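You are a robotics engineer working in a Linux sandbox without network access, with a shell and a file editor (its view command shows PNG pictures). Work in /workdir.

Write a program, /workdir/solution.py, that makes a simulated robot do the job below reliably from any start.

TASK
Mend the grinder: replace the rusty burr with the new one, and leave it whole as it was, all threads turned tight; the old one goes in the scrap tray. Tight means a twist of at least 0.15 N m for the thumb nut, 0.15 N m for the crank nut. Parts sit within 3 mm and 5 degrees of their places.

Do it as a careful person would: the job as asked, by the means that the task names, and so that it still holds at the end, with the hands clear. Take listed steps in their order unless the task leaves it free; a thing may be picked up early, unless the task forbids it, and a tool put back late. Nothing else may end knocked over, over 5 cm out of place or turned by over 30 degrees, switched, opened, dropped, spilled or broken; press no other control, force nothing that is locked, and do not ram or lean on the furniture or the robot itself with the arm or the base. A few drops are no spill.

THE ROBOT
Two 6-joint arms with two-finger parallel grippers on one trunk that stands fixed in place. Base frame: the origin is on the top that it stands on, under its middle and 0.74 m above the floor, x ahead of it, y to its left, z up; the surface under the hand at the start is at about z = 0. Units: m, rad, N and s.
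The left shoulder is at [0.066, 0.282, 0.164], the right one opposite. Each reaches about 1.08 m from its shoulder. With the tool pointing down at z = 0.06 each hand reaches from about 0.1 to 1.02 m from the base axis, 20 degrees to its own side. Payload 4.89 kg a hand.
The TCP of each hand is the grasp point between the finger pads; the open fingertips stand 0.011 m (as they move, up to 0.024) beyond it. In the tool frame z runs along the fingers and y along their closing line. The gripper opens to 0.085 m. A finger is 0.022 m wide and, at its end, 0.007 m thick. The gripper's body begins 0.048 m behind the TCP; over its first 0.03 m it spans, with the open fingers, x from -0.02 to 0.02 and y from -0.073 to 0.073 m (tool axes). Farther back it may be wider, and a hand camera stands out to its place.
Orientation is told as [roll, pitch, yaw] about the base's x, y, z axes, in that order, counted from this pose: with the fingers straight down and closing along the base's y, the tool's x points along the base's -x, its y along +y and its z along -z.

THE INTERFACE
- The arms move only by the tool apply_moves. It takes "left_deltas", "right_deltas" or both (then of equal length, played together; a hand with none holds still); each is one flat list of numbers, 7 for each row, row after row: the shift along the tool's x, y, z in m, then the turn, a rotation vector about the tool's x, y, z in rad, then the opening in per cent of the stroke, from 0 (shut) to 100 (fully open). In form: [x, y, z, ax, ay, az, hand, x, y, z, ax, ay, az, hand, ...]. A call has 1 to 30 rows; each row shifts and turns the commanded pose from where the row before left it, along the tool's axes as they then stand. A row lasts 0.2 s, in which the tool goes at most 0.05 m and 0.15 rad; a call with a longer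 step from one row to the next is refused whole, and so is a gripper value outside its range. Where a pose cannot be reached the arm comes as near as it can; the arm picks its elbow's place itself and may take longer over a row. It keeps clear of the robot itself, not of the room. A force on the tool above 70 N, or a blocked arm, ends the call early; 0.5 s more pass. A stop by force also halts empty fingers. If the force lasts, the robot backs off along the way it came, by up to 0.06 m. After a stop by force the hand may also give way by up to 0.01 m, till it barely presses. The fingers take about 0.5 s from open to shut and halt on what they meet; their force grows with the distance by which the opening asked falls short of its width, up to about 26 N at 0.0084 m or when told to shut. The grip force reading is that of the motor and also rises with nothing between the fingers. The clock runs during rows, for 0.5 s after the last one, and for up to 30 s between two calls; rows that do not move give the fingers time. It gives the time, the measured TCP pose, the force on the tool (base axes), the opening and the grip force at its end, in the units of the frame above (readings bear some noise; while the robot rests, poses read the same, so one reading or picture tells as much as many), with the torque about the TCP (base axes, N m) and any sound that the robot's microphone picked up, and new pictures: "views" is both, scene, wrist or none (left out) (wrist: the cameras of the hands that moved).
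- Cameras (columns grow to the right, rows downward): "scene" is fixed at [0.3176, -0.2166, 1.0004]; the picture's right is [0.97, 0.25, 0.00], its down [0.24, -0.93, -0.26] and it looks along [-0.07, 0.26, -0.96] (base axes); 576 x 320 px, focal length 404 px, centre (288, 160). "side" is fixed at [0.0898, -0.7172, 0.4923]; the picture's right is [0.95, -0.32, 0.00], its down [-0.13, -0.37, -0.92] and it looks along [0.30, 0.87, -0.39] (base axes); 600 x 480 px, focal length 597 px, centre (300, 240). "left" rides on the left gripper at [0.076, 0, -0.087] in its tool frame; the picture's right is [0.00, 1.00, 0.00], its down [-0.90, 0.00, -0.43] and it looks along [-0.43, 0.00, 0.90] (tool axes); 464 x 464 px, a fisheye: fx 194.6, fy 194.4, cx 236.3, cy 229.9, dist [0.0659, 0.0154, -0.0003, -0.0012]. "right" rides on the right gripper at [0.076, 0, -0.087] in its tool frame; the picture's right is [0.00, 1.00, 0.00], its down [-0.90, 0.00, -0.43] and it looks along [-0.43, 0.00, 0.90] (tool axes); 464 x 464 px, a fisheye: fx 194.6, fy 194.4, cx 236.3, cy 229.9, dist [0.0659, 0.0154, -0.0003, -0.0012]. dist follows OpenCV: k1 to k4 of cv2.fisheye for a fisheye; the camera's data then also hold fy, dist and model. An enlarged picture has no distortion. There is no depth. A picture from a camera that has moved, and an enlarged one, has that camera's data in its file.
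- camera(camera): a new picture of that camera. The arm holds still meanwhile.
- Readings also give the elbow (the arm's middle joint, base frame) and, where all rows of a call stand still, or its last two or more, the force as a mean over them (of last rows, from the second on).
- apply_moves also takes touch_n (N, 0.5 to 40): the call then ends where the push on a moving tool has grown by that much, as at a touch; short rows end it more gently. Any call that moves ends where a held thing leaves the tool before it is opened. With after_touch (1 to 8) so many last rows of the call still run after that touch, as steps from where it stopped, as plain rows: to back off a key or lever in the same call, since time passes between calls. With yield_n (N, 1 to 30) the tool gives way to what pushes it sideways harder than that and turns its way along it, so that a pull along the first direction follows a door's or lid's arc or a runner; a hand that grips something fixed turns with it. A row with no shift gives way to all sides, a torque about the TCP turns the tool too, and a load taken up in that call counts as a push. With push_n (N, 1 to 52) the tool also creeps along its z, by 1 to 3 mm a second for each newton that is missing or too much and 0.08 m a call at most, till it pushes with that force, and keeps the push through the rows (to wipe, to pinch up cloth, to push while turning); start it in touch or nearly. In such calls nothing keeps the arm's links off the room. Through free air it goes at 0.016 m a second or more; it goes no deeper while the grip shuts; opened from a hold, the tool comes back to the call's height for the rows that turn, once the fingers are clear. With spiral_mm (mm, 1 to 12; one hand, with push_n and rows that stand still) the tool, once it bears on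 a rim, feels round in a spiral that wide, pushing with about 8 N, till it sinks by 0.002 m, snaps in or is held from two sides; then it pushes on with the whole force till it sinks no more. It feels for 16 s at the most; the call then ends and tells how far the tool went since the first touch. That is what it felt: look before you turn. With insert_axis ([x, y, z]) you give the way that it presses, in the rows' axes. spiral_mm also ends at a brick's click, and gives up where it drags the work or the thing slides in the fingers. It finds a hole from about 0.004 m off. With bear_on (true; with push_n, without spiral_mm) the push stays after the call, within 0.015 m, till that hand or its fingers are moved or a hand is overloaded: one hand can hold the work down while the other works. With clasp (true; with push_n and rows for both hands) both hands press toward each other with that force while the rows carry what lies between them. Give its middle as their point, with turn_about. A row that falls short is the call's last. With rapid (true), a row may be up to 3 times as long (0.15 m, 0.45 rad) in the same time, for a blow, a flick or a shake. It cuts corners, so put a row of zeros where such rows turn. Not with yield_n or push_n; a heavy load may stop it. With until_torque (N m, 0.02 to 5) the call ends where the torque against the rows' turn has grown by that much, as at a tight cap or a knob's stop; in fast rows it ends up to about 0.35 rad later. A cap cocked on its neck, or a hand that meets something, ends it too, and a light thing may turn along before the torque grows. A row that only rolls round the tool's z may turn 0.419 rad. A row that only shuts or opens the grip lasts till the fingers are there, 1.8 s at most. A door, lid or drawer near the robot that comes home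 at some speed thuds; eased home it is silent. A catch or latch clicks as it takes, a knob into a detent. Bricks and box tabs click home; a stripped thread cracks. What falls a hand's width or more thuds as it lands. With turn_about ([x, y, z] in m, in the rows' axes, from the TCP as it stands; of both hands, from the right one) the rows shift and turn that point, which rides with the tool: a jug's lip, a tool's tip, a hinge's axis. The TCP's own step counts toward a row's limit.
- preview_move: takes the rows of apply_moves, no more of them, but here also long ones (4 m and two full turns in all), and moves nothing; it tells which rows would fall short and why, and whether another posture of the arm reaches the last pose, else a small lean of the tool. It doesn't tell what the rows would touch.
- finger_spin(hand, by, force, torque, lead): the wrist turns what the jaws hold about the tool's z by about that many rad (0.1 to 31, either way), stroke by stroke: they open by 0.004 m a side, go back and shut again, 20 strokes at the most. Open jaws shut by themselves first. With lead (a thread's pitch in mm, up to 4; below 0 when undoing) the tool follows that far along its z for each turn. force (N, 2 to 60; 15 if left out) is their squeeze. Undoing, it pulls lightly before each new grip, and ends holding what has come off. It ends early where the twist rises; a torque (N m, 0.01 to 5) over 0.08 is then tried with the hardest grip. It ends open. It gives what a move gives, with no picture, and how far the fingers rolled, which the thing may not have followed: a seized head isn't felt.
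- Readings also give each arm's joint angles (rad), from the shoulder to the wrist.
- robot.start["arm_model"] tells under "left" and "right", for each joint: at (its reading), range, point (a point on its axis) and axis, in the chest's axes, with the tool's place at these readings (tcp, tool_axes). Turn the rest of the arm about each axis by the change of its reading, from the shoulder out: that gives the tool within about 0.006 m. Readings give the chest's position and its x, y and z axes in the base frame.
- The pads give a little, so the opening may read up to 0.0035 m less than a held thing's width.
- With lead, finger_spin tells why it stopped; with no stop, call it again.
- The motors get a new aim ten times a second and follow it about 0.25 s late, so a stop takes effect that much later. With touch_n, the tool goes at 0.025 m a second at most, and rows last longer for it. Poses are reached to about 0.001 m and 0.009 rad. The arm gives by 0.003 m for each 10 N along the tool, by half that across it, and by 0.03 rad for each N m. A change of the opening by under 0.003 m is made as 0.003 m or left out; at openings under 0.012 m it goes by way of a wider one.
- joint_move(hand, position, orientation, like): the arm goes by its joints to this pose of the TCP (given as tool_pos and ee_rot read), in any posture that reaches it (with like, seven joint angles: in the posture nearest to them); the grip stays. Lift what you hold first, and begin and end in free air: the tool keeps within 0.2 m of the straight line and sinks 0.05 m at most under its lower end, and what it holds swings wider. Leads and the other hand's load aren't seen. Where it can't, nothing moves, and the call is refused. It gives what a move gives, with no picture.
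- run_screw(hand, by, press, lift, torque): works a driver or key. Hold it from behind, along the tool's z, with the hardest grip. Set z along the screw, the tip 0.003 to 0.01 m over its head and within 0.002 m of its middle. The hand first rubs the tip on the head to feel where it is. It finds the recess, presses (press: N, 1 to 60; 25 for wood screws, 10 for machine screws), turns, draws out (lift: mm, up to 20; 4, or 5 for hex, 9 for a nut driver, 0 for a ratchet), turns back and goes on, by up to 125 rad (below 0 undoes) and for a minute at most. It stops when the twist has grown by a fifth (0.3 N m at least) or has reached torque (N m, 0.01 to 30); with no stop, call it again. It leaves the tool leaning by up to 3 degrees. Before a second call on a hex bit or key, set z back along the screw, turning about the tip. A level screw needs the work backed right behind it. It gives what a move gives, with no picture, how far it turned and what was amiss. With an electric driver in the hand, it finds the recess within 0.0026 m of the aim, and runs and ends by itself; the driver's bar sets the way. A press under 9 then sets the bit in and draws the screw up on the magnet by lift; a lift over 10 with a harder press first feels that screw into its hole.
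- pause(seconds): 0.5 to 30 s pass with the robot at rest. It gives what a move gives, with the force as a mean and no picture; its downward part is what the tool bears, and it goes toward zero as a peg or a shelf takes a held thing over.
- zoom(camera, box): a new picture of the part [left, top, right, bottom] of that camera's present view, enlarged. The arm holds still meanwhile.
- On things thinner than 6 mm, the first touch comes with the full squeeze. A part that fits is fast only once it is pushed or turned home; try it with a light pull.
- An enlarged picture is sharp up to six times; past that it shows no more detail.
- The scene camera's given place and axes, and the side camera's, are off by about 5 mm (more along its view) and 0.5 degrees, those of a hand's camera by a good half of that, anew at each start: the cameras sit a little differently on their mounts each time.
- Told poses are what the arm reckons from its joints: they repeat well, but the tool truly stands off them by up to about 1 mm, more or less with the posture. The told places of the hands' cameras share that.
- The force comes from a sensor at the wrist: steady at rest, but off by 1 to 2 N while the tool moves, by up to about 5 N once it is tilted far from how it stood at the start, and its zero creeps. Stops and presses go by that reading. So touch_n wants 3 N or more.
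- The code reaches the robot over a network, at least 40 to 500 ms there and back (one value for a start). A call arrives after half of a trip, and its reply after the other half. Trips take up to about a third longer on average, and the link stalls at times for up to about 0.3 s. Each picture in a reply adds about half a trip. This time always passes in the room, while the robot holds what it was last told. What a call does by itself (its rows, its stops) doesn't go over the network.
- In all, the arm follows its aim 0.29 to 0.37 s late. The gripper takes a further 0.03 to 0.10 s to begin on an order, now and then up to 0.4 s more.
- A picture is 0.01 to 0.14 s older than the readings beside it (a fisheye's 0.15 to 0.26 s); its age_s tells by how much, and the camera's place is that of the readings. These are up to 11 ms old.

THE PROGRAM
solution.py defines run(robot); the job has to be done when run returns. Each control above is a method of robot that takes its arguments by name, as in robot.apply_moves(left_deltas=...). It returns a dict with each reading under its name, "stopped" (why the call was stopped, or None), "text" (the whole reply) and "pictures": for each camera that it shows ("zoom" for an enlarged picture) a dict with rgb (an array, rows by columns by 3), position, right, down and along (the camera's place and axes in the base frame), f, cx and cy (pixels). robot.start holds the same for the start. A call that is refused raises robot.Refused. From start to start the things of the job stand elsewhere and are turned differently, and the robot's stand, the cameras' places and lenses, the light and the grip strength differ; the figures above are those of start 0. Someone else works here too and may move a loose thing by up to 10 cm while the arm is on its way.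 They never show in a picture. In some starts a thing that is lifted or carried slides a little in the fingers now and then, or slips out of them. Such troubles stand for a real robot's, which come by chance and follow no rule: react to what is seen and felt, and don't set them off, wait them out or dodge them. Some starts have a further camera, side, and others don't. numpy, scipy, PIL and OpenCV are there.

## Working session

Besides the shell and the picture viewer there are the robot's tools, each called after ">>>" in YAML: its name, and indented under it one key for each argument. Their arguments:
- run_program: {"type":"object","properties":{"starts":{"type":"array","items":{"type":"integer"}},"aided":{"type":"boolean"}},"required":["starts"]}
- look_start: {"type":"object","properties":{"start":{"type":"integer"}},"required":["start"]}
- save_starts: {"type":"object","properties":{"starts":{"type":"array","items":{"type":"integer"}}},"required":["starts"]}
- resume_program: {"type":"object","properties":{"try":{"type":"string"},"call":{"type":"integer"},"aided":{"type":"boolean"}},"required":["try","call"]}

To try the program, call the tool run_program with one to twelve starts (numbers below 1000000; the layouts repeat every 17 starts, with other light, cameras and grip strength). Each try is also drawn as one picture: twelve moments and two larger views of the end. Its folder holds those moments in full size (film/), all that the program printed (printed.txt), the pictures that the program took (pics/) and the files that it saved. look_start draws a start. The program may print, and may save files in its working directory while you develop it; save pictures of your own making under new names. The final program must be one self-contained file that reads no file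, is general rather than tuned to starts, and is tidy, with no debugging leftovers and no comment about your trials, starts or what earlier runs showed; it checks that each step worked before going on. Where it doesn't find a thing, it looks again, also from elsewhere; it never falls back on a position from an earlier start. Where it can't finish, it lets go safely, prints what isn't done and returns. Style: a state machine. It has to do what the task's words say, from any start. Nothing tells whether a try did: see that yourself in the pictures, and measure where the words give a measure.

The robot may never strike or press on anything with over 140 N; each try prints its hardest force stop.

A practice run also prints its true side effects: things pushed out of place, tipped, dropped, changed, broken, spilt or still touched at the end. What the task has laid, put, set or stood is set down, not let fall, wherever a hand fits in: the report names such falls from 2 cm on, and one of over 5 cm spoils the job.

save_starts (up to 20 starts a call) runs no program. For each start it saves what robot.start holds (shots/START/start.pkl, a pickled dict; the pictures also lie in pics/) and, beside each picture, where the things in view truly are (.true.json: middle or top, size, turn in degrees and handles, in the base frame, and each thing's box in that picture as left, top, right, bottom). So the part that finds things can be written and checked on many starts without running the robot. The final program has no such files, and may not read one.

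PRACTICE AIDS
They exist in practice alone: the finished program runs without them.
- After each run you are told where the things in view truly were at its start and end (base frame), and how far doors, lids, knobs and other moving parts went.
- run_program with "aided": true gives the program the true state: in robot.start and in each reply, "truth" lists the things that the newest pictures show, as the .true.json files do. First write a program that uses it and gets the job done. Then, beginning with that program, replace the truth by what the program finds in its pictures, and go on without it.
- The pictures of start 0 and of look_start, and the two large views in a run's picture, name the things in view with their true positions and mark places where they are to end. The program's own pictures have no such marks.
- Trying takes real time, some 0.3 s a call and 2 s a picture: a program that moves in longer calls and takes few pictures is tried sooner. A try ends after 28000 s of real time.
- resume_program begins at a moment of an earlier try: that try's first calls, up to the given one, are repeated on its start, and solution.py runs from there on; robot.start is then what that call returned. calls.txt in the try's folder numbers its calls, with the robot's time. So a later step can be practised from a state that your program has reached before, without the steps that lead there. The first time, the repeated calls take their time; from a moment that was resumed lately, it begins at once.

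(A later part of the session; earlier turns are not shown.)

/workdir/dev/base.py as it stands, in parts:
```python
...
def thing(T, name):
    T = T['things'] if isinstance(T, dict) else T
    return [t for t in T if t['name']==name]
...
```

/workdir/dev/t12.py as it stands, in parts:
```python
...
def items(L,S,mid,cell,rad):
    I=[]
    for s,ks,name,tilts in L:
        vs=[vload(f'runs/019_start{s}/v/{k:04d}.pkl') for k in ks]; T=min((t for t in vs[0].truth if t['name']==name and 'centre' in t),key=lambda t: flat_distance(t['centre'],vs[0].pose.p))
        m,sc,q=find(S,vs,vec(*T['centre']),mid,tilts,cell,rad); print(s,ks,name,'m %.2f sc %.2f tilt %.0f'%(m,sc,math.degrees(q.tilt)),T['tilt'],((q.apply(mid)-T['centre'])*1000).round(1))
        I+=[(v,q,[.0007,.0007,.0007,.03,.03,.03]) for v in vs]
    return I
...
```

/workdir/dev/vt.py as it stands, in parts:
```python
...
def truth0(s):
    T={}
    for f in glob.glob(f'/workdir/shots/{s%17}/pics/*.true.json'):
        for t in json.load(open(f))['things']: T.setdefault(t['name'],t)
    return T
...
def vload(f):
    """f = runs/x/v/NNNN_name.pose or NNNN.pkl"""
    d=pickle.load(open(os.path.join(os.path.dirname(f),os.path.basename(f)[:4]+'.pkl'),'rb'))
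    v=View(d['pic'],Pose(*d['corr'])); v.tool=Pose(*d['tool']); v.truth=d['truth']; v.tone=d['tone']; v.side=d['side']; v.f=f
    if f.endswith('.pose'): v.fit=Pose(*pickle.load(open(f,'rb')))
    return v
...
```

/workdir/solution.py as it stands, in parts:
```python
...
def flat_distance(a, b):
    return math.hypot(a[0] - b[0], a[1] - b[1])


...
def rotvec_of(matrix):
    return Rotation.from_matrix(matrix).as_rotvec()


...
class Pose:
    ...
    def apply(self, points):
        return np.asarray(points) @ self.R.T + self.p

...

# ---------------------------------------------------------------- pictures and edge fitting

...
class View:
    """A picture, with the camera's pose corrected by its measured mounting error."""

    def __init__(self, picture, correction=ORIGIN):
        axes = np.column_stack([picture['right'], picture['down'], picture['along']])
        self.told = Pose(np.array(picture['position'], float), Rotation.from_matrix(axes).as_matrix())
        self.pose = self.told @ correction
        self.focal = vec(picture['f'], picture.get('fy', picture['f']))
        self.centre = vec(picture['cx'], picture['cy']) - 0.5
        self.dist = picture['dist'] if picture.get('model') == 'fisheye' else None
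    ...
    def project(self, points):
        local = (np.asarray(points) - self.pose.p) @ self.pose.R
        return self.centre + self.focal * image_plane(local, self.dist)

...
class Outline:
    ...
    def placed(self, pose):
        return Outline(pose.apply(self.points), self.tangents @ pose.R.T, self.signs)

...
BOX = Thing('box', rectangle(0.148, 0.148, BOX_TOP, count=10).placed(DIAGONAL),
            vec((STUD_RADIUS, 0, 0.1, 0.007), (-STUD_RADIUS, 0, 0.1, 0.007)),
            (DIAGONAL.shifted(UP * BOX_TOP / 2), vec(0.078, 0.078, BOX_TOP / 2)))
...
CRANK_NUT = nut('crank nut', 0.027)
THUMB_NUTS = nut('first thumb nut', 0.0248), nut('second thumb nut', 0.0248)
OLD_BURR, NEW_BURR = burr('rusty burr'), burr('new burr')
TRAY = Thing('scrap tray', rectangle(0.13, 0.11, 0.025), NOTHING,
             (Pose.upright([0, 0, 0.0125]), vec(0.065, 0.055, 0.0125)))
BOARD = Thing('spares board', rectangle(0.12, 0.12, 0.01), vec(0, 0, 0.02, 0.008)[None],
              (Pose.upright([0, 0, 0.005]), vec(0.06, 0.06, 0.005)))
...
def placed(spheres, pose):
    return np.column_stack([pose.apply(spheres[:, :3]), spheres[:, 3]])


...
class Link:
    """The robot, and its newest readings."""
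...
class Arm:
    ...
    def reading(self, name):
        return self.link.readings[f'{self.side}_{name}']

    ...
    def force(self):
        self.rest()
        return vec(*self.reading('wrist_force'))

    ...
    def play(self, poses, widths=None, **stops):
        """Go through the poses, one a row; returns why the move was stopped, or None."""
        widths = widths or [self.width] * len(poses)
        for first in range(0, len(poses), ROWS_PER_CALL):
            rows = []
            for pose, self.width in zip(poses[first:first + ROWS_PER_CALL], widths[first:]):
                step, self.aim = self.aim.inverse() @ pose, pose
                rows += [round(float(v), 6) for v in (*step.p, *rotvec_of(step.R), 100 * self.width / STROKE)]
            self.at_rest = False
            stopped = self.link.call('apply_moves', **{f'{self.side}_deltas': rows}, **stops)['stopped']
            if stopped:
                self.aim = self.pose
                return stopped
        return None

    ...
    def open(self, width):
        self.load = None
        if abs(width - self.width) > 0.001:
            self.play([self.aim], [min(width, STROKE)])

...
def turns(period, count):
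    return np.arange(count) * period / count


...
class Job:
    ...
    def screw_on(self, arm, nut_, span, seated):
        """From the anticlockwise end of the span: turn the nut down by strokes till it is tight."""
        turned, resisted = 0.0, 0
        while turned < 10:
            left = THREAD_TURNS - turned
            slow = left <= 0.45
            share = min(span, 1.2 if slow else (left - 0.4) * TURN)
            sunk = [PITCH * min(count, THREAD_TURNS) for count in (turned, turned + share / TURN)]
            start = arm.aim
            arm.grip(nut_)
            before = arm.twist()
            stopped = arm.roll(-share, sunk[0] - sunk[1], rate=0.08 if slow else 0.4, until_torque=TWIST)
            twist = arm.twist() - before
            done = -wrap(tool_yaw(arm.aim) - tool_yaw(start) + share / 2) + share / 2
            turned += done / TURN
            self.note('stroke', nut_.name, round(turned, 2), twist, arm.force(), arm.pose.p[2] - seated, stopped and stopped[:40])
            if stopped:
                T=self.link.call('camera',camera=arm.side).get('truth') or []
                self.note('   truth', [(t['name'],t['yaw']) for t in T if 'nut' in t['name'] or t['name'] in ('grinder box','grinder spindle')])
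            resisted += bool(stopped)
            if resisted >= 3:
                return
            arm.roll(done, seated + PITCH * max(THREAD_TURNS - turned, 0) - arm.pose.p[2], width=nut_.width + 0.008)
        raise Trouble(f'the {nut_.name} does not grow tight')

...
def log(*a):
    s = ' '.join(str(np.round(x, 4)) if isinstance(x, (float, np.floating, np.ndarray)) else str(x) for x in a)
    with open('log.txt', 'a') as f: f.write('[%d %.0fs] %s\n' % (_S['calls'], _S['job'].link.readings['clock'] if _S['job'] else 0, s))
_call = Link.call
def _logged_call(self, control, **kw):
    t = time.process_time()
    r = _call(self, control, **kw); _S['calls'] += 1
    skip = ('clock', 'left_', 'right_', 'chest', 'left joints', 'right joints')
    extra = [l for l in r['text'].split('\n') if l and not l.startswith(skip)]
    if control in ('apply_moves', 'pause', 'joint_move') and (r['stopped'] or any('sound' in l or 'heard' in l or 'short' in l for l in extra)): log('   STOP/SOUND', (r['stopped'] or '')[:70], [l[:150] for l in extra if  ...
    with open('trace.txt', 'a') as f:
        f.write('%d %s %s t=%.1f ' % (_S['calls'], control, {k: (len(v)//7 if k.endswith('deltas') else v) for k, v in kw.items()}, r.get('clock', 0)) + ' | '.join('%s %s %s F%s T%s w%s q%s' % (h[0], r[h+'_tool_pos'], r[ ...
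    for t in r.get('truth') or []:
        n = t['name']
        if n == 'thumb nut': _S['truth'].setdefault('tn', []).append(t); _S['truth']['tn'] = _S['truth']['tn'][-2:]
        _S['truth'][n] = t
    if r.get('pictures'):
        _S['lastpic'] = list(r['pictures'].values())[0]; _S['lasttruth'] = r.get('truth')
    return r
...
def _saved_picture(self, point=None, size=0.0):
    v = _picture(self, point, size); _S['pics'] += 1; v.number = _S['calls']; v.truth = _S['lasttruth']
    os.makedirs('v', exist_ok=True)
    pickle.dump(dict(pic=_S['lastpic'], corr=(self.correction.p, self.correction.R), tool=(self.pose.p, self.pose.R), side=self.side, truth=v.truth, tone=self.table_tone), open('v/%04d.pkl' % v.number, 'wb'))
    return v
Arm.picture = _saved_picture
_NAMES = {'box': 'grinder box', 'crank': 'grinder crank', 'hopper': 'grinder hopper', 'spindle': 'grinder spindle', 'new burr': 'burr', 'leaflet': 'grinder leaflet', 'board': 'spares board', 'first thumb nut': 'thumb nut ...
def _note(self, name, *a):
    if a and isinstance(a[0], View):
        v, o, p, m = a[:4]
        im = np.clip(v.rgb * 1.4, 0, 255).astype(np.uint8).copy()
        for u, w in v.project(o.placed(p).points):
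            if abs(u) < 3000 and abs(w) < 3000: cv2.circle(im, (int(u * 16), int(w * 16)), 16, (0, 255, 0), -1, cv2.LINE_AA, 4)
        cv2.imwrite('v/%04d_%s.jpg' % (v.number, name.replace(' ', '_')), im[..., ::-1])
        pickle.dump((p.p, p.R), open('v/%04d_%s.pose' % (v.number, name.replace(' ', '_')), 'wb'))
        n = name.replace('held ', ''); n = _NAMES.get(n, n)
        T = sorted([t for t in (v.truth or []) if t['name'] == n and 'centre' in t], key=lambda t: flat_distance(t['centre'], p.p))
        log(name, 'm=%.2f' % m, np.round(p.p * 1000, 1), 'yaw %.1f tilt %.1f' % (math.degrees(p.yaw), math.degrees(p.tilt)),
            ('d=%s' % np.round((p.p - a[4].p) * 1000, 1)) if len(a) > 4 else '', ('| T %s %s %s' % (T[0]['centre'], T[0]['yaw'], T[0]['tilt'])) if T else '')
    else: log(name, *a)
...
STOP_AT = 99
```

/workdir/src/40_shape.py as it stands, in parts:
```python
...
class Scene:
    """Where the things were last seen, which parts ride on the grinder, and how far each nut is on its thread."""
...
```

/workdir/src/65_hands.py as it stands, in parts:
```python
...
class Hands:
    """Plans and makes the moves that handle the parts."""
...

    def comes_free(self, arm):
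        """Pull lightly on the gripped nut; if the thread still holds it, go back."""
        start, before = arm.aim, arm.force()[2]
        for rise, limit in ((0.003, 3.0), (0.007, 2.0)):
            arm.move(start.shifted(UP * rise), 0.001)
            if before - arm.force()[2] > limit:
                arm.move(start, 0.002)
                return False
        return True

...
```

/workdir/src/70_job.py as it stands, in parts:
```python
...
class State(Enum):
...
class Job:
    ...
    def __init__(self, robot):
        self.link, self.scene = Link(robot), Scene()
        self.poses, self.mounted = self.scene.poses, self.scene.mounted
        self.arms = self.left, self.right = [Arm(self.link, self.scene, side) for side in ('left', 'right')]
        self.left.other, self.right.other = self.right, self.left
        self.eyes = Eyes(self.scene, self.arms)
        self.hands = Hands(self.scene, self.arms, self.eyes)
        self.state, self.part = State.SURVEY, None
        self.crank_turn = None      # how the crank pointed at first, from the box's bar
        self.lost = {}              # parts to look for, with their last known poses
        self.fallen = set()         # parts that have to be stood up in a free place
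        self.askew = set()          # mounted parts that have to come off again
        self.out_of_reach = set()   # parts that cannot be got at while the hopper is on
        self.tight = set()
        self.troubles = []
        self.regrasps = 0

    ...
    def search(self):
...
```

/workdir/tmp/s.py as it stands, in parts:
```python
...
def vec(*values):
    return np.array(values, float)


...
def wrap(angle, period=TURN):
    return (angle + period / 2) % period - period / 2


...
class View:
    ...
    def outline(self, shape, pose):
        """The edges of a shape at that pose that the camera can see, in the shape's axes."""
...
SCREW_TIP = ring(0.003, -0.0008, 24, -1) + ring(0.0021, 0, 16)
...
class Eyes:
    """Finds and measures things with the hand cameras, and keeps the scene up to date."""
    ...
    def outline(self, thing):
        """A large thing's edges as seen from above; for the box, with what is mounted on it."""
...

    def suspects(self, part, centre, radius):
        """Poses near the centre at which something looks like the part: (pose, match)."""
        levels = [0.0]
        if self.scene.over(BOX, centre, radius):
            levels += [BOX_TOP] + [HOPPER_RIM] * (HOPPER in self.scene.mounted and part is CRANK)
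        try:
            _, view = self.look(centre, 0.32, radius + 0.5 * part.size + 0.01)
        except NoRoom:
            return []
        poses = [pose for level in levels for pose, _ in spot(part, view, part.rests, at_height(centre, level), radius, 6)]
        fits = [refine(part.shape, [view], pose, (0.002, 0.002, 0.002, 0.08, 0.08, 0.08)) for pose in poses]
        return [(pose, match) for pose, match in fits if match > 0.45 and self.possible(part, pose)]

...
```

```bash
cd /workdir && cp dev/debug.py dev/debug_old.py && cat > dev/debug.py <<'EOF'


# ================================================================ development wrapper (not in the final file)
import pickle, os, traceback, time, io, glob, json
np.set_printoptions(precision=4, suppress=True, linewidth=170)
_S = dict(calls=0, job=None, steps=0, view=None, cpu=0.0)
HOOKS = []
def log(*a):
    s = ' '.join(str(np.round(x, 4)) if isinstance(x, (float, np.floating, np.ndarray)) else str(x) for x in a)
    with open('log.txt', 'a') as f: f.write('[%d %.0fs] %s\n' % (_S['calls'], _S['job'].link.readings['clock'] if _S['job'] else 0, s))
_call = Link.call
def _logged_call(self, control, **kw):
    cpu = time.process_time() - _S['cpu']
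    if cpu > 8: log('   cpu %.0f' % cpu)
    r = _call(self, control, **kw); _S['calls'] += 1; _S['cpu'] = time.process_time()
    skip = ('clock', 'left_', 'right_', 'chest', 'left joints', 'right joints')
    extra = [l for l in r['text'].split('\n') if l and not l.startswith(skip)]
    if control in ('apply_moves', 'pause', 'joint_move') and (r['stopped'] and 'until_torque' not in kw or any('sound' in l or 'heard' in l or 'short' in l for l in extra)): log('   STOP/SOUND', (r['stopped'] or '')[:70], [l[:150] for l in extra if not l.startswith('stopped')])
    with open('trace.txt', 'a') as f:
        f.write('%d %s %s t=%.1f ' % (_S['calls'], control, {k: (len(v)//7 if k.endswith('deltas') else v) for k, v in kw.items()}, r.get('clock', 0)) + ' | '.join('%s %s %s F%s T%s w%s q%s' % (h[0], r[h+'_tool_pos'], r[h+'_ee_rot'], r[h+'_wrist_force'], r[h+'_torque'], r[h+'_opening'], r[h+'_joint angles'][-1]) for h in ('left', 'right') if h+'_tool_pos' in r) + ' ' + str(extra)[:200] + '\n')
    if r.get('pictures'):
        _S['lastpic'] = list(r['pictures'].values())[0]; _S['lasttruth'] = r.get('truth')
    return r
Link.call = _logged_call
_picture = Arm.picture
def _saved_picture(self, point=None, size=0.0):
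    v = _picture(self, point, size); v.number = _S['calls']; v.truth = _S['lasttruth']; _S['view'] = v
    os.makedirs('v', exist_ok=True)
    pickle.dump(dict(pic=_S['lastpic'], corr=(self.correction.p, self.correction.R), tool=(self.pose.p, self.pose.R), side=self.side, truth=v.truth, tone=self.table_tone, opening=self.reading('opening')), open('v/%04d.pkl' % v.number, 'wb'))
    return v
Arm.picture = _saved_picture
_NAMES = {'box': 'grinder box', 'crank': 'grinder crank', 'hopper': 'grinder hopper', 'spindle': 'grinder spindle', 'new burr': 'burr', 'leaflet': 'grinder leaflet', 'board': 'spares board', 'first thumb nut': 'thumb nut', 'second thumb nut': 'thumb nut'}
_THINGS = {t.name: t for t in list(globals().values()) + list(THUMB_NUTS) if isinstance(t, Thing)}
def note(name, p, m, thing=None, tag=''):
    v = _S['view']; n = name.replace('held ', ''); thing = thing or _THINGS.get(n)
    shape = SCREW_TIP if thing is None else _S['job'].eyes.outline(BOX) if thing is BOX else thing.shape
    im = np.clip(v.rgb * 1.4, 0, 255).astype(np.uint8).copy()
    for u, w in v.project(v.outline(shape, p).placed(p).points):
        if abs(u) < 3000 and abs(w) < 3000: cv2.circle(im, (int(u * 16), int(w * 16)), 16, (0, 255, 0), -1, cv2.LINE_AA, 4)
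    cv2.imwrite('v/%04d_%s.jpg' % (v.number, name.replace(' ', '_')), im[..., ::-1])
    pickle.dump((p.p, p.R), open('v/%04d_%s.pose' % (v.number, name.replace(' ', '_')), 'wb'))
    n = _NAMES.get(n, n); mid = p.apply(thing.middle) if isinstance(thing, Part) else p.p
    T = sorted([t for t in (v.truth or []) if t['name'] == n and 'centre' in t], key=lambda t: flat_distance(t['centre'], p.p))
    old = _S['job'].poses.get(thing)
    log(tag + name, 'm=%.2f' % m, np.round(mid * 1000, 1), 'yaw %.1f tilt %.1f' % (math.degrees(p.yaw), math.degrees(p.tilt)),
        ('d=%s' % np.round((p.p - old.p) * 1000, 1)) if old is not None else '', ('| T %s %s %s' % (T[0]['centre'], T[0]['yaw'], T[0]['tilt'])) if T else '')
_accept = Eyes.accept
def _logged_accept(name, pose, match, least):
    note(name, pose, match, tag='' if match >= least else 'REJECT '); return _accept(name, pose, match, least)
Eyes.accept = staticmethod(_logged_accept)
_resolve = resolve
def resolve(part, views, guess):
    pose, m = _resolve(part, views, guess); note(part.name, pose, m, part, 'resolve '); return pose, m
_solve_mounting = solve_mounting
def solve_mounting(s, g):
    r = _solve_mounting(s, g); log('mounting', len(s), r[0].p * 1000, rotvec_of(r[0].R), r[1] * 1000, r[2]); return r
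_scan = Eyes.scan
def _logged_scan(self, things):
    r = _scan(self, things); log('scan', *['%s %s %.0f;' % (t.name, np.round(p.p[:2], 3), math.degrees(p.yaw)) for t, p in r.items()]); return r
Eyes.scan = _logged_scan
_suspects = Eyes.suspects
def _logged_suspects(self, part, c, radius):
    r = _suspects(self, part, c, radius); log('suspects', c[:2], [(list(np.round(p.apply(part.middle), 3)), round(m, 2)) for p, m in sorted(r, key=lambda x: -x[1])[:3]]); return r
Eyes.suspects = _logged_suspects
_stroke = Hands.stroke
def _logged_stroke(self, arm, nut_, angle, rate=0.4, **stops):
    r = _stroke(self, arm, nut_, angle, rate, **stops)
    if r[1] or rate < 0.4: log('  stroke %.2f done %.2f %s turns %.2f T %.2f Fz %.1f' % (angle, r[0], 'RESIST' if r[1] else '', self.scene.turns[nut_], arm.reading('torque')[2], arm.reading('wrist_force')[2]), stops)
    return r
Hands.stroke = _logged_stroke
_lower = Hands.lower
def _logged_lower(self, arm, pose, step):
    r = _lower(self, arm, pose, step); log('  lower -> %.1f mm' % (r * 1000)); return r
Hands.lower = _logged_lower
_free = Hands.comes_free
def _logged_free(self, arm):
    r = _free(self, arm); log('  comes_free', r); return r
Hands.comes_free = _logged_free
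_step = Job.step
def _logged_step(self):
    if self.state is not State.PLAN:
        log('=====', _S['steps'], self.state.name, self.part.name if self.part else ''); _S['steps'] += 1
    for hook in HOOKS: hook(self)
    n = len(self.troubles); _step(self)
    if _S['steps'] >= STOP_AT: self.state = State.DONE
Job.step = _logged_step
_print = print
def print(*a):
    log('PRINT', *a); _print(str(a[0])[:110])
def run(robot):
    job = _S['job'] = Job(robot)
    try:
        job.run(); _print('END calls', _S['calls'], 'troubles', len(job.troubles))
    except Exception as e:
        log(traceback.format_exc()); _print('FAIL', job.state, repr(e)[:200], 'calls', _S['calls'])
EOF
cat > dev/build.sh <<'EOF'
#!/bin/bash
# usage: build.sh [stop_at] [extra file]
cd /workdir; cat src/*.py dev/debug.py > solution.py; echo "STOP_AT = ${1:-999}" >> solution.py; [ -n "$2" ] && cat $2 >> solution.py; python3 -c "import solution" && wc -l solution.py
EOF
dev/build.sh; ls runs/020_start13/v | head -150 | tr '\n' ' '; echo; cat runs/020_start13/log.txt | cut -c1-150 | head -120
```

```text
2161 solution.py
0004.pkl 0004_scrap_tray.jpg 0004_scrap_tray.pose 0008.pkl 0008_box.jpg 0008_box.pose 0008_leaflet.jpg 0008_leaflet.pose 0008_spares_board.jpg 0008_spares_board.pose 0011.pkl 0011_box.jpg 0011_box.pose 0011_crank.jpg 0011_crank.pose 0015.pkl 0015_crank_nut.jpg 0015_crank_nut.pose 0018.pkl 0018_crank_nut.jpg 0018_crank_nut.pose 0021.pkl 0021_crank_nut.jpg 0021_crank_nut.pose 0024.pkl 0024_crank_nut.jpg 0024_crank_nut.pose 0027.pkl 0027_crank_nut.jpg 0027_crank_nut.pose 0030.pkl 0030_crank_nut.jpg 0030_crank_nut.pose 0033.pkl 0033_crank_nut.jpg 0033_crank_nut.pose 0037.pkl 0037_crank_nut.jpg 0037_crank_nut.pose 0040.pkl 0040_crank_nut.jpg 0040_crank_nut.pose 0043.pkl 0043_crank_nut.jpg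 0043_crank_nut.pose 0046.pkl 0046_crank_nut.jpg 0046_crank_nut.pose 0049.pkl 0049_crank_nut.jpg 0049_crank_nut.pose 0052.pkl 0052_crank_nut.jpg 0052_crank_nut.pose 0055.pkl 0055_crank_nut.jpg 0055_crank_nut.pose 0058.pkl 0058_box.jpg 0058_box.pose 0058_crank.jpg 0058_crank.pose 0061.pkl 0061_board.jpg 0061_board.pose 0061_new_burr.jpg 0061_new_burr.pose 0065.pkl 0065_crank_nut.jpg 0065_crank_nut.pose 0087.pkl 0087_box.jpg 0087_box.pose 0087_crank.jpg 0087_crank.pose 0096.pkl 0096_crank_nut.jpg 0096_crank_nut.pose 0132.pkl 0132_held_crank_nut.jpg 0132_held_crank_nut.pose 0147.pkl 0147_crank.jpg 0147_crank.pose 0168.pkl 0168_held_crank.jpg 0168_held_crank.pose 0182.pkl 0182_box.jpg 0182_box.pose 0186.pkl 0186_first_thumb_nut.jpg 0186_first_thumb_nut.pose 0276.pkl 0276_held_first_thumb_nut.jpg 0276_held_first_thumb_nut.pose 0290.pkl 0290_box.jpg 0290_box.pose 0295.pkl 0295_second_thumb_nut.jpg 0295_second_thumb_nut.pose 0385.pkl 0385_held_second_thumb_nut.jpg 0385_held_second_thumb_nut.pose 0399.pkl 0399_box.jpg 0399_box.pose 0403.pkl 0403_hopper.jpg 0403_hopper.pose 0419.pkl 0419_held_hopper.jpg 0419_held_hopper.pose 0434.pkl 0434_box.jpg 0434_box.pose 0437.pkl 0437_spindle.jpg 0437_spindle.pose 0460.pkl 0460_held_rusty_burr.jpg 0460_held_rusty_burr.pose 0475.pkl 0475_box.jpg 0475_box.pose 0478.pkl 0478_spindle.jpg 0478_spindle.pose 0481.pkl 0481_board.jpg 0481_board.pose 0481_new_burr.jpg 0481_new_burr.pose 0484.pkl 0484_new_burr.jpg 0484_new_burr.pose 0487.pkl 0487_new_burr.jpg 0487_new_burr.pose 0506.pkl 0506_held_new_burr.jpg 0506_held_new_burr.pose 0519.pkl 0519_box.jpg 0519_box.pose 0522.pkl 0522_spindle.jpg 0522_spindle.pose 0526.pkl 
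[0 0s] ===== 0 survey
[8 14s] box m=0.49 [371.  18.   0.] yaw 75.0 tilt 0.0  | T [0.373, 0.021, 0.053] -150.0 0
[8 14s] scrap tray m=0.84 [ 336. -204.    0.] yaw 70.0 tilt 0.0  | T [0.337, -0.209, 0.013] -108.0 0
[8 14s] spares board m=0.84 [356. 236.   0.] yaw 170.0 tilt 0.0  | T [0.36, 0.239, 0.013] -98.0 0
[8 14s] leaflet m=0.77 [590.   0.   0.] yaw -9.0 tilt 0.0  
[11 22s] box m=0.57 [371.7  20.1  -0.6] yaw 74.8 tilt 0.0  | T [0.373, 0.021, 0.053] -150.0 0
[11 22s] crank m=0.81 [371.6  20.1 196.5] yaw 164.9 tilt 0.0  | T [0.332, 0.032, 0.207] 165.0 0
[11 22s] ===== 1 calibrate
[15 35s] crank nut m=0.98 [371.7  21.9 202.8] yaw 0.0 tilt 0.0  | T [0.373, 0.021, 0.205] 165.0 0
[18 38s] crank nut m=0.86 [372.   21.8 203.1] yaw 0.0 tilt 0.0  | T [0.373, 0.021, 0.205] 165.0 0
[21 45s] crank nut m=0.93 [372.4  21.6 202.7] yaw 0.0 tilt 0.0  | T [0.373, 0.021, 0.205] 165.0 0
[24 48s] crank nut m=0.95 [371.9  21.8 203.4] yaw 0.0 tilt 0.0  | T [0.373, 0.021, 0.205] 165.0 0
[27 52s] crank nut m=0.99 [372.1  21.5 202.9] yaw 0.0 tilt 0.0  | T [0.373, 0.021, 0.205] 165.0 0
[30 58s] crank nut m=0.93 [371.7  21.4 202.6] yaw 0.0 tilt 0.0  | T [0.373, 0.021, 0.205] 165.0 0
[33 62s] crank nut m=0.99 [371.8  21.7 203. ] yaw 0.0 tilt 0.0  | T [0.373, 0.021, 0.205] 165.0 0
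[33 62s] calibration [ 0.0006  0.0036 -0.007 ] [ 0.0016 -0.0028 -0.0004] [0.3719 0.0217 0.2109] 0.0014
[37 72s] crank nut m=0.96 [372.7  19.7 206.5] yaw 0.0 tilt 0.0  | T [0.373, 0.021, 0.205] 165.0 0
[40 76s] crank nut m=0.80 [372.6  20.4 205.6] yaw 0.0 tilt 0.0  | T [0.373, 0.021, 0.205] 165.0 0
[43 82s] crank nut m=0.97 [371.4  20.2 206. ] yaw 0.0 tilt 0.0  | T [0.373, 0.021, 0.205] 165.0 0
[46 86s] crank nut m=0.98 [371.3  20.1 205. ] yaw 0.0 tilt 0.0  | T [0.373, 0.021, 0.205] 165.0 0
[49 90s] crank nut m=0.97 [370.6  20.7 206.3] yaw 0.0 tilt 0.0  | T [0.373, 0.021, 0.205] 165.0 0
[52 96s] crank nut m=0.82 [372.1  21.3 206.6] yaw 0.0 tilt 0.0  | T [0.373, 0.021, 0.205] 165.0 0
[55 100s] crank nut m=0.98 [372.6  21.3 206.2] yaw 0.0 tilt 0.0  | T [0.373, 0.021, 0.205] 165.0 0
[55 100s] calibration [ 0.0004  0.0023 -0.0025] [-0.0013  0.0013  0.0016] [0.3719 0.0206 0.2109] 0.0006
[58 104s] box m=0.79 [372.6  20.2  -0.5] yaw 74.8 tilt 0.0  | T [0.373, 0.021, 0.053] -150.0 0
[58 104s] crank m=0.49 [372.7  20.2 196.4] yaw 163.7 tilt 0.0  | T [0.332, 0.032, 0.207] 165.0 0
[61 109s] board m=0.91 [359.5 237.9  -0.1] yaw 171.7 tilt 0.0  | T [0.36, 0.239, 0.013] -98.0 0
[61 109s] new burr m=0.75 [406.5 185.9  37. ] yaw 60.0 tilt 0.0  | T [0.406, 0.187, 0.025] 60.0 0
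[61 109s] ===== 2 take_off_crank_nut
[65 118s] crank nut m=0.73 [371.9  20.8 210.8] yaw 0.1 tilt 0.0  | T [0.373, 0.021, 0.205] 165.0 0
[87 148s] box m=0.76 [372.8  20.4  -0.5] yaw 74.5 tilt 0.0  | T [0.373, 0.021, 0.053] -150.0 0
[87 148s] crank m=0.81 [372.8  20.4 196.5] yaw -54.2 tilt 0.0  | T [0.399, -0.014, 0.207] -54.0 0
[96 165s] crank nut m=0.71 [372.8  20.2 210.9] yaw -0.2 tilt 0.0  | T [0.374, 0.02, 0.205] -54.0 0
[124 246s] pull crank nut 7.1301 1.4
[132 263s] held crank nut m=0.88 [249.6 123.6  48.3] yaw -51.9 tilt 0.4 d=[-0.3 -1.  -0.1] | T [0.25, 0.124, 0.042] -64.0 0
[140 274s]    STOP/SOUND stopped in row 8 (left hand): the force on the tool changed by as much []
[141 275s] set down crank nut [ 0.0004 -0.0002 -0.0006] [ 0.3 -0.3  1. ]
[143 278s] ===== 3 take_off_crank
[147 286s] crank m=0.84 [373.3  18.7 196.5] yaw -52.9 tilt 5.3  | T [0.399, -0.015, 0.205] -53.0 5
[168 314s] held crank m=0.62 [525.5  98.8  41.8] yaw -82.3 tilt 1.5 d=[ 0.5 -0.6 -0.5] | T [0.532, 0.058, 0.054] -82.0 2
[176 325s]    STOP/SOUND stopped in row 8 (left hand): the force on the tool changed by as much []
[177 326s] set down crank [-0.0008 -0.0004  0.0005] [-0.5  0.1  0. ]
[179 328s] ===== 4 take_off_thumb_nut first thumb nut
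[182 333s] box m=0.76 [372.9  20.7  -0.4] yaw 74.5 tilt 0.0  | T [0.373, 0.021, 0.053] -150.0 0
[186 339s] first thumb nut m=0.88 [394.4  99.3 107.6] yaw 74.5 tilt 0.0  | T [0.395, 0.1, 0.101] -150.0 0
[269 498s] pull first thumb nut 6.3153 0.7
[276 507s] held first thumb nut m=0.95 [526.  225.4  39.9] yaw 39.2 tilt 0.6 d=[0.1 0.7 1.3] | T [0.527, 0.225, 0.033] -74.0 0
[284 518s]    STOP/SOUND stopped in row 8 (left hand): the force on the tool changed by as much []
[285 519s] set down first thumb nut [-0.0001  0.0001  0.0004] [-0.7  0.2  0.5]
[287 522s] ===== 5 take_off_thumb_nut second thumb nut
[290 528s] box m=0.75 [372.   20.1  -0.3] yaw 74.5 tilt 0.0  | T [0.373, 0.021, 0.053] -150.0 0
[295 540s] second thumb nut m=0.87 [350.4 -58.6 107.7] yaw -105.5 tilt 0.0  | T [0.351, -0.058, 0.101] -150.0 0
[378 705s] pull second thumb nut 6.3153 1.6
[385 714s] held second thumb nut m=0.92 [249.7 -77.4  39.6] yaw -141.4 tilt 0.8 d=[-0.6 -1.9  0.5] | T [0.25, -0.077, 0.032] -66.0 0
[393 725s]    STOP/SOUND stopped in row 8 (left hand): the force on the tool changed by as much []
[394 726s] set down second thumb nut [ 0.0006 -0.0001  0.0005] [-0.2  1.1  0.7]
[396 729s] ===== 6 take_off_hopper
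[399 734s] box m=0.68 [371.4  18.9  -0.2] yaw 74.4 tilt 0.0  | T [0.372, 0.02, 0.053] -150.0 0
[403 739s] hopper m=0.79 [371.9  18.8  87.8] yaw 74.2 tilt 0.0  | T [0.373, 0.019, 0.133] -106.0 0
[419 765s] held hopper m=0.70 [173.7 101.   31. ] yaw 102.9 tilt 0.3 d=[-0.7  0.2 -0.1] | T [0.175, 0.101, 0.076] -77.0 0
[428 777s] set down hopper [ 0.0007  0.0006 -0.0002] [-1.2 -0.9 -1.9]
[430 779s] ===== 7 scrap_old_burr
[434 790s] box m=0.75 [371.2  20.8  -0.2] yaw 74.5 tilt 0.0  | T [0.372, 0.02, 0.053] -150.0 0
[437 794s] spindle m=0.97 [371.7  20.6 208.8] yaw -53.0 tilt 0.0  | T [0.372, 0.02, 0.137] -53.0 0
[460 832s] held rusty burr m=0.56 [ 333.8 -202.8   64.9] yaw 0.7 tilt 2.7 d=[-1.1 -0.  -0.8] | T [0.335, -0.204, 0.051] 0.0 0
[469 845s] set down rusty burr [-0.0005  0.0002 -0.0005] [-1.2  0.4  1.5]
[471 847s] ===== 8 fit_new_burr
[475 857s] box m=0.60 [370.9  19.8  -0.3] yaw 74.6 tilt 0.0  | T [0.372, 0.02, 0.053] -150.0 0
[478 861s] spindle m=0.95 [371.1  19.6 208.9] yaw -52.6 tilt 0.0  | T [0.372, 0.02, 0.137] -53.0 0
[481 865s] board m=0.93 [359.3 239.   -0.2] yaw 171.8 tilt 0.0  | T [0.36, 0.239, 0.013] -98.0 0
[481 865s] new burr m=0.76 [406.3 186.   37. ] yaw 60.0 tilt 0.0  | T [0.406, 0.187, 0.025] 60.0 0
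[484 869s] new burr m=0.73 [405.3 186.5  33.1] yaw 60.3 tilt 5.2  | T [0.406, 0.187, 0.025] 60.0 0
[487 873s] new burr m=0.72 [405.6 186.7  38.9] yaw 60.6 tilt 8.1  | T [0.406, 0.187, 0.025] 60.0 0
[506 903s] held new burr m=0.73 [372.1  22.6 259.5] yaw -52.9 tilt 6.8 d=[ 0.6  3.6 -2.9] | T [0.373, 0.02, 0.248] -53.0 8
[514 924s] insert new burr [0. 0. 0.] -0.0032 [-0.6 -0.6 -3.5] [0.16, 0.16, -0.03]
[516 928s] ===== 9 fit_hopper
[519 932s] box m=0.64 [371.7  19.8  -0.4] yaw 74.6 tilt 0.0  | T [0.372, 0.02, 0.053] -150.0 0
[522 936s] spindle m=0.82 [372.2  19.3 208.9] yaw -50.4 tilt 0.0  | T [0.373, 0.02, 0.137] -52.0 0
[526 945s] hopper m=0.70 [176.  100.2  -0.2] yaw 102.8 tilt 0.0  | T [0.177, 0.1, 0.045] -77.0 0
[541 965s] held hopper m=0.66 [371.6  19.4 232.4] yaw 74.1 tilt 0.2 d=[-0.5 -0.1 -0.3] | T [0.372, 0.02, 0.278] -106.0 0
[551 989s]    STOP/SOUND stopped in row 4 (left hand): the force on the tool changed by as much []
[552 990s] insert hopper [0. 0. 0.] -0.0002 [-0.6  0.5 -2.4] [-0.16, -0.02, -0.01]
[554 993s] ===== 10 fit_thumb_nut first thumb nut
[558 1000s] first thumb nut m=0.97 [524.4 224.   13.9] yaw 39.4 tilt 0.0  | T [0.525, 0.225, 0.007] -74.0 0
[575 1022s] box m=0.66 [372.1  20.4  -0.4] yaw 74.4 tilt 0.0  | T [0.372, 0.02, 0.053] -150.0 0
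[578 1026s] stud m=0.57 [393.4  98.6 106. ] yaw -0.0 tilt 0.0 d=[-0.8 -0.8 -1.5] 
[581 1033s] held first thumb nut m=0.86 [392.2  98.8 145.4] yaw -105.3 tilt 0.3 d=[-1.1  0.2  0.3] | T [0.393, 0.099, 0.138] 142.0 0
[589 1044s]    STOP/SOUND stopped in row 7 (left hand): the force on the tool changed by as much []
[590 1045s] insert first thumb nut [0. 0. 0.] -0.0001 [-0.3  0.4  1.2] [-0.02, -0.01, 0.0]
[596 1053s] stroke first thumb nut 0.2 -0.01 [-1.5  0.8  0.3] 0.005 None
[601 1061s] stroke first thumb nut 0.39 0.01 [-0.7  0.9  0.2] 0.0059 None
[606 1068s] stroke first thumb nut 0.59 -0.01 [-1.4  0.1  0.9] 0.0058 None
[611 1075s] stroke first thumb nut 0.79 -0.02 [-1.5  0.8  0.6] 0.005 None
[616 1082s] stroke first thumb nut 0.99 -0.01 [-1.4  0.9  0.8] 0.0058 None
[621 1090s] stroke first thumb nut 1.18 0.0 [-1.3  0.9  0.9] 0.0048 None
[626 1097s] stroke first thumb nut 1.38 0.02 [-4.1  3.1  1.5] 0.0047 None
[631 1105s] stroke first thumb nut 1.58 -0.02 [-4.1  2.2  1.7] 0.0047 None
[636 1112s] stroke first thumb nut 1.78 0.0 [-6.4  1.   1.9] 0.0047 None
[641 1120s] stroke first thumb nut 1.97 0.02 [-4.9  2.5  0.5] 0.0044 None
[646 1128s] stroke first thumb nut 2.17 0.03 [-5.4 -0.1  1.4] 0.0032 None
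[651 1136s] stroke first thumb nut 2.37 0.04 [-4.8  3.   1.4] 0.0043 None
[656 1144s] stroke first thumb nut 2.57 0.01 [-4.5  3.5  1.7] 0.0036 None
[661 1152s] stroke first thumb nut 2.76 -0.01 [-6.   0.   1.8] 0.0035 None
[666 1160s] stroke first thumb nut 2.96 0.04 [-6.1 -0.4  1. ] 0.0035 None
[671 1167s] stroke first thumb nut 3.16 0.02 [-4.3  2.9  1.1] 0.0024 None
[676 1175s] stroke first thumb nut 3.35 -0.01 [-5.1  0.3  1.9] 0.0032 None
[681 1183s] stroke first thumb nut 3.55 0.03 [-7.   1.4  1.4] 0.0025 None
[686 1191s] stroke first thumb nut 3.75 0.03 [-4.6  2.8  0.9] 0.0028 None
[691 1199s] stroke first thumb nut 3.95 0.03 [-5.7  0.   2. ] 0.0029 None
[696 1207s] stroke first thumb nut 4.14 0.01 [-4.7  3.8  1.8] 0.0015 None
[701 1215s] stroke first thumb nut 4.34 -0.01 [-6.4  0.3  1.8] 0.0024 None
[706 1223s] stroke first thumb nut 4.54 0.02 [-6.4 -0.9  0.7] 0.0014 None
[711 1230s] stroke first thumb nut 4.74 0.02 [-6.7  1.   1.2] 0.0014 None
[716 1238s] stroke first thumb nut 4.93 -0.01 [-6.7  0.3  1.4] 0.0011 None
[721 1246s] stroke first thumb nut 5.13 0.03 [-8.2  0.4  2.7] 0.0007 None
[726 1254s] stroke first thumb nut 5.33 0.02 [-5.6  0.5  1.2] 0.0012 None
[731 1262s] stroke first thumb nut 5.53 0.0 [-6.7  0.9  1.5] 0.0011 None
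[736 1269s] stroke first thumb nut 5.6 -0.01 [-1.4  0.1  0.5] 0.0002 None
[741 1278s] stroke first thumb nut 5.79 0.02 [-4.   2.2  1.2] 0.0 None
[746 1288s] stroke first thumb nut 5.98 0.03 [-7.7  2.1  1.8] 0.0006 None
```

```bash
cd /workdir && ls runs | tr '\n' ' ' && cat > dev/t17.py <<'EOF'
exec(open('/workdir/dev/vt.py').read())
import time
class A: pass
def eyes(mounted=None):
    sc=Scene()
    if mounted is not None: sc.mounted=set(mounted)
    return Eyes(sc,[])
seen=set()
for d in sorted(glob.glob('/workdir/runs/0[12]*'))[::-1]:
    s=int(d.split('start')[1])
    fs=sorted(glob.glob(d+'/v/*.pkl'))[:2]
    if s in seen or len(fs)<2: continue
    try: vs=[vload(f) for f in fs]
    except Exception as e: continue
    if vs[0].dist is None or vs[1].dist is None: continue
    seen.add(s); T=truth0(s)['grinder box']; e=eyes(); t=time.time(); out=[]
    for v in vs:
        r=search(e.outline(BOX),v,vec(.38,0,0),.5,turns(math.pi,36),.0035,count=3,layer=.002)
        out.append(' '.join('%.2f(%.0f,%.0f)'%(m,1000*flat_distance(p.p,T['centre']),math.degrees(wrap(p.yaw-math.radians(T['yaw']+45),math.pi))) for p,m in r))
    print(s,' | '.join(out),'%.1fs'%(time.time()-t))
EOF
OMP_NUM_THREADS=1 python3 dev/t17.py
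```

```text
002_start0 003_start0 004_start0 005_start0 006_start0 007_start0 008_start0 009_start2 009_start5 009_start7 009_start9 010_start0 011_start0 012_start0 012_start1 012_start10 012_start11 012_start12 012_start15 012_start16 012_start3 012_start6 012_start7 013_start2 013_start8 014_start13 014_start2 014_start7 014_start8 014_start9 015_start7 016_start7 017_start11 017_start15 017_start3 017_start4 017_start6 017_start8 018_start1 018_start10 018_start12 018_start14 018_start16 018_start19 018_start26 018_start4 018_start5 019_start1 019_start10 019_start12 019_start14 019_start16 019_start4 019_start5 020_start10 020_start12 020_start13 020_start16 020_start2 020_start3 020_start6 020_start7 7 0.49(4,-2) 0.43(272,68) 0.38(297,-7) | 0.57(3,3) 0.43(367,3) 0.39(355,-17) 1.7s
6 0.48(3,-1) 0.42(229,-56) 0.42(505,24) | 0.52(2,-1) 0.43(233,39) 0.41(60,-86) 1.6s
3 0.53(4,2) 0.42(377,57) 0.37(493,77) | 0.53(4,2) 0.47(357,-23) 0.42(685,27) 1.6s
2 0.45(3,3) 0.41(214,-32) 0.39(284,-57) | 0.51(5,3) 0.43(219,63) 0.43(530,-62) 1.6s
16 0.51(4,1) 0.43(542,-19) 0.40(565,26) | 0.57(4,1) 0.39(184,-59) 0.38(368,-4) 1.6s
13 0.46(0,0) 0.39(53,20) 0.37(239,-25) | 0.47(4,0) 0.40(245,45) 0.40(235,60) 1.6s
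12 0.45(1,-2) 0.45(354,63) 0.41(620,23) | 0.56(4,-2) 0.44(368,-12) 0.40(461,-17) 1.6s
10 0.50(3,1) 0.42(230,86) 0.42(295,-84) | 0.54(3,1) 0.44(228,6) 0.43(314,-4) 1.6s
5 0.55(5,1) 0.43(206,51) 0.41(578,1) | 0.58(5,1) 0.41(474,36) 0.40(313,-39) 1.7s
4 0.49(5,-2) 0.41(53,-12) 0.41(363,-87) | 0.53(5,-2) 0.41(679,68) 0.41(404,13) 1.6s
14 0.47(5,2) 0.42(418,72) 0.40(49,-8) | 0.55(5,2) 0.40(46,-8) 0.39(470,-3) 1.7s
1 0.52(1,-3) 0.41(599,-13) 0.39(335,-53) | 0.53(1,2) 0.41(610,-68) 0.40(632,-83) 1.7s
26 0.41(402,57) 0.40(364,82) 0.40(52,-23) | 0.55(2,2) 0.41(719,67) 0.41(415,-18) 1.7s
19 0.47(5,3) 0.41(216,-32) 0.40(396,-7) | 0.51(4,3) 0.44(218,63) 0.41(532,-62) 1.7s
8 0.52(2,-3) 0.43(319,22) 0.41(586,-73) | 0.55(6,2) 0.41(577,27) 0.40(610,-78) 1.7s
15 0.55(3,3) 0.43(224,83) 0.40(335,88) | 0.58(4,3) 0.42(305,-22) 0.41(528,48) 1.7s
11 0.57(6,0) 0.42(299,-10) 0.41(391,-45) | 0.51(4,0) 0.41(433,30) 0.41(665,-35) 1.7s
9 0.41(675,-13) 0.40(368,82) 0.39(450,67) | 0.51(6,2) 0.42(397,-18) 0.40(715,67) 1.7s/workdir/src/25_solids.py:33: RuntimeWarning: divide by zero encountered in scalar divide
  reach = (radius + (top_radius - radius) * (eye[2] - z) / (top - z)) / flat_distance(eye, axis)
```

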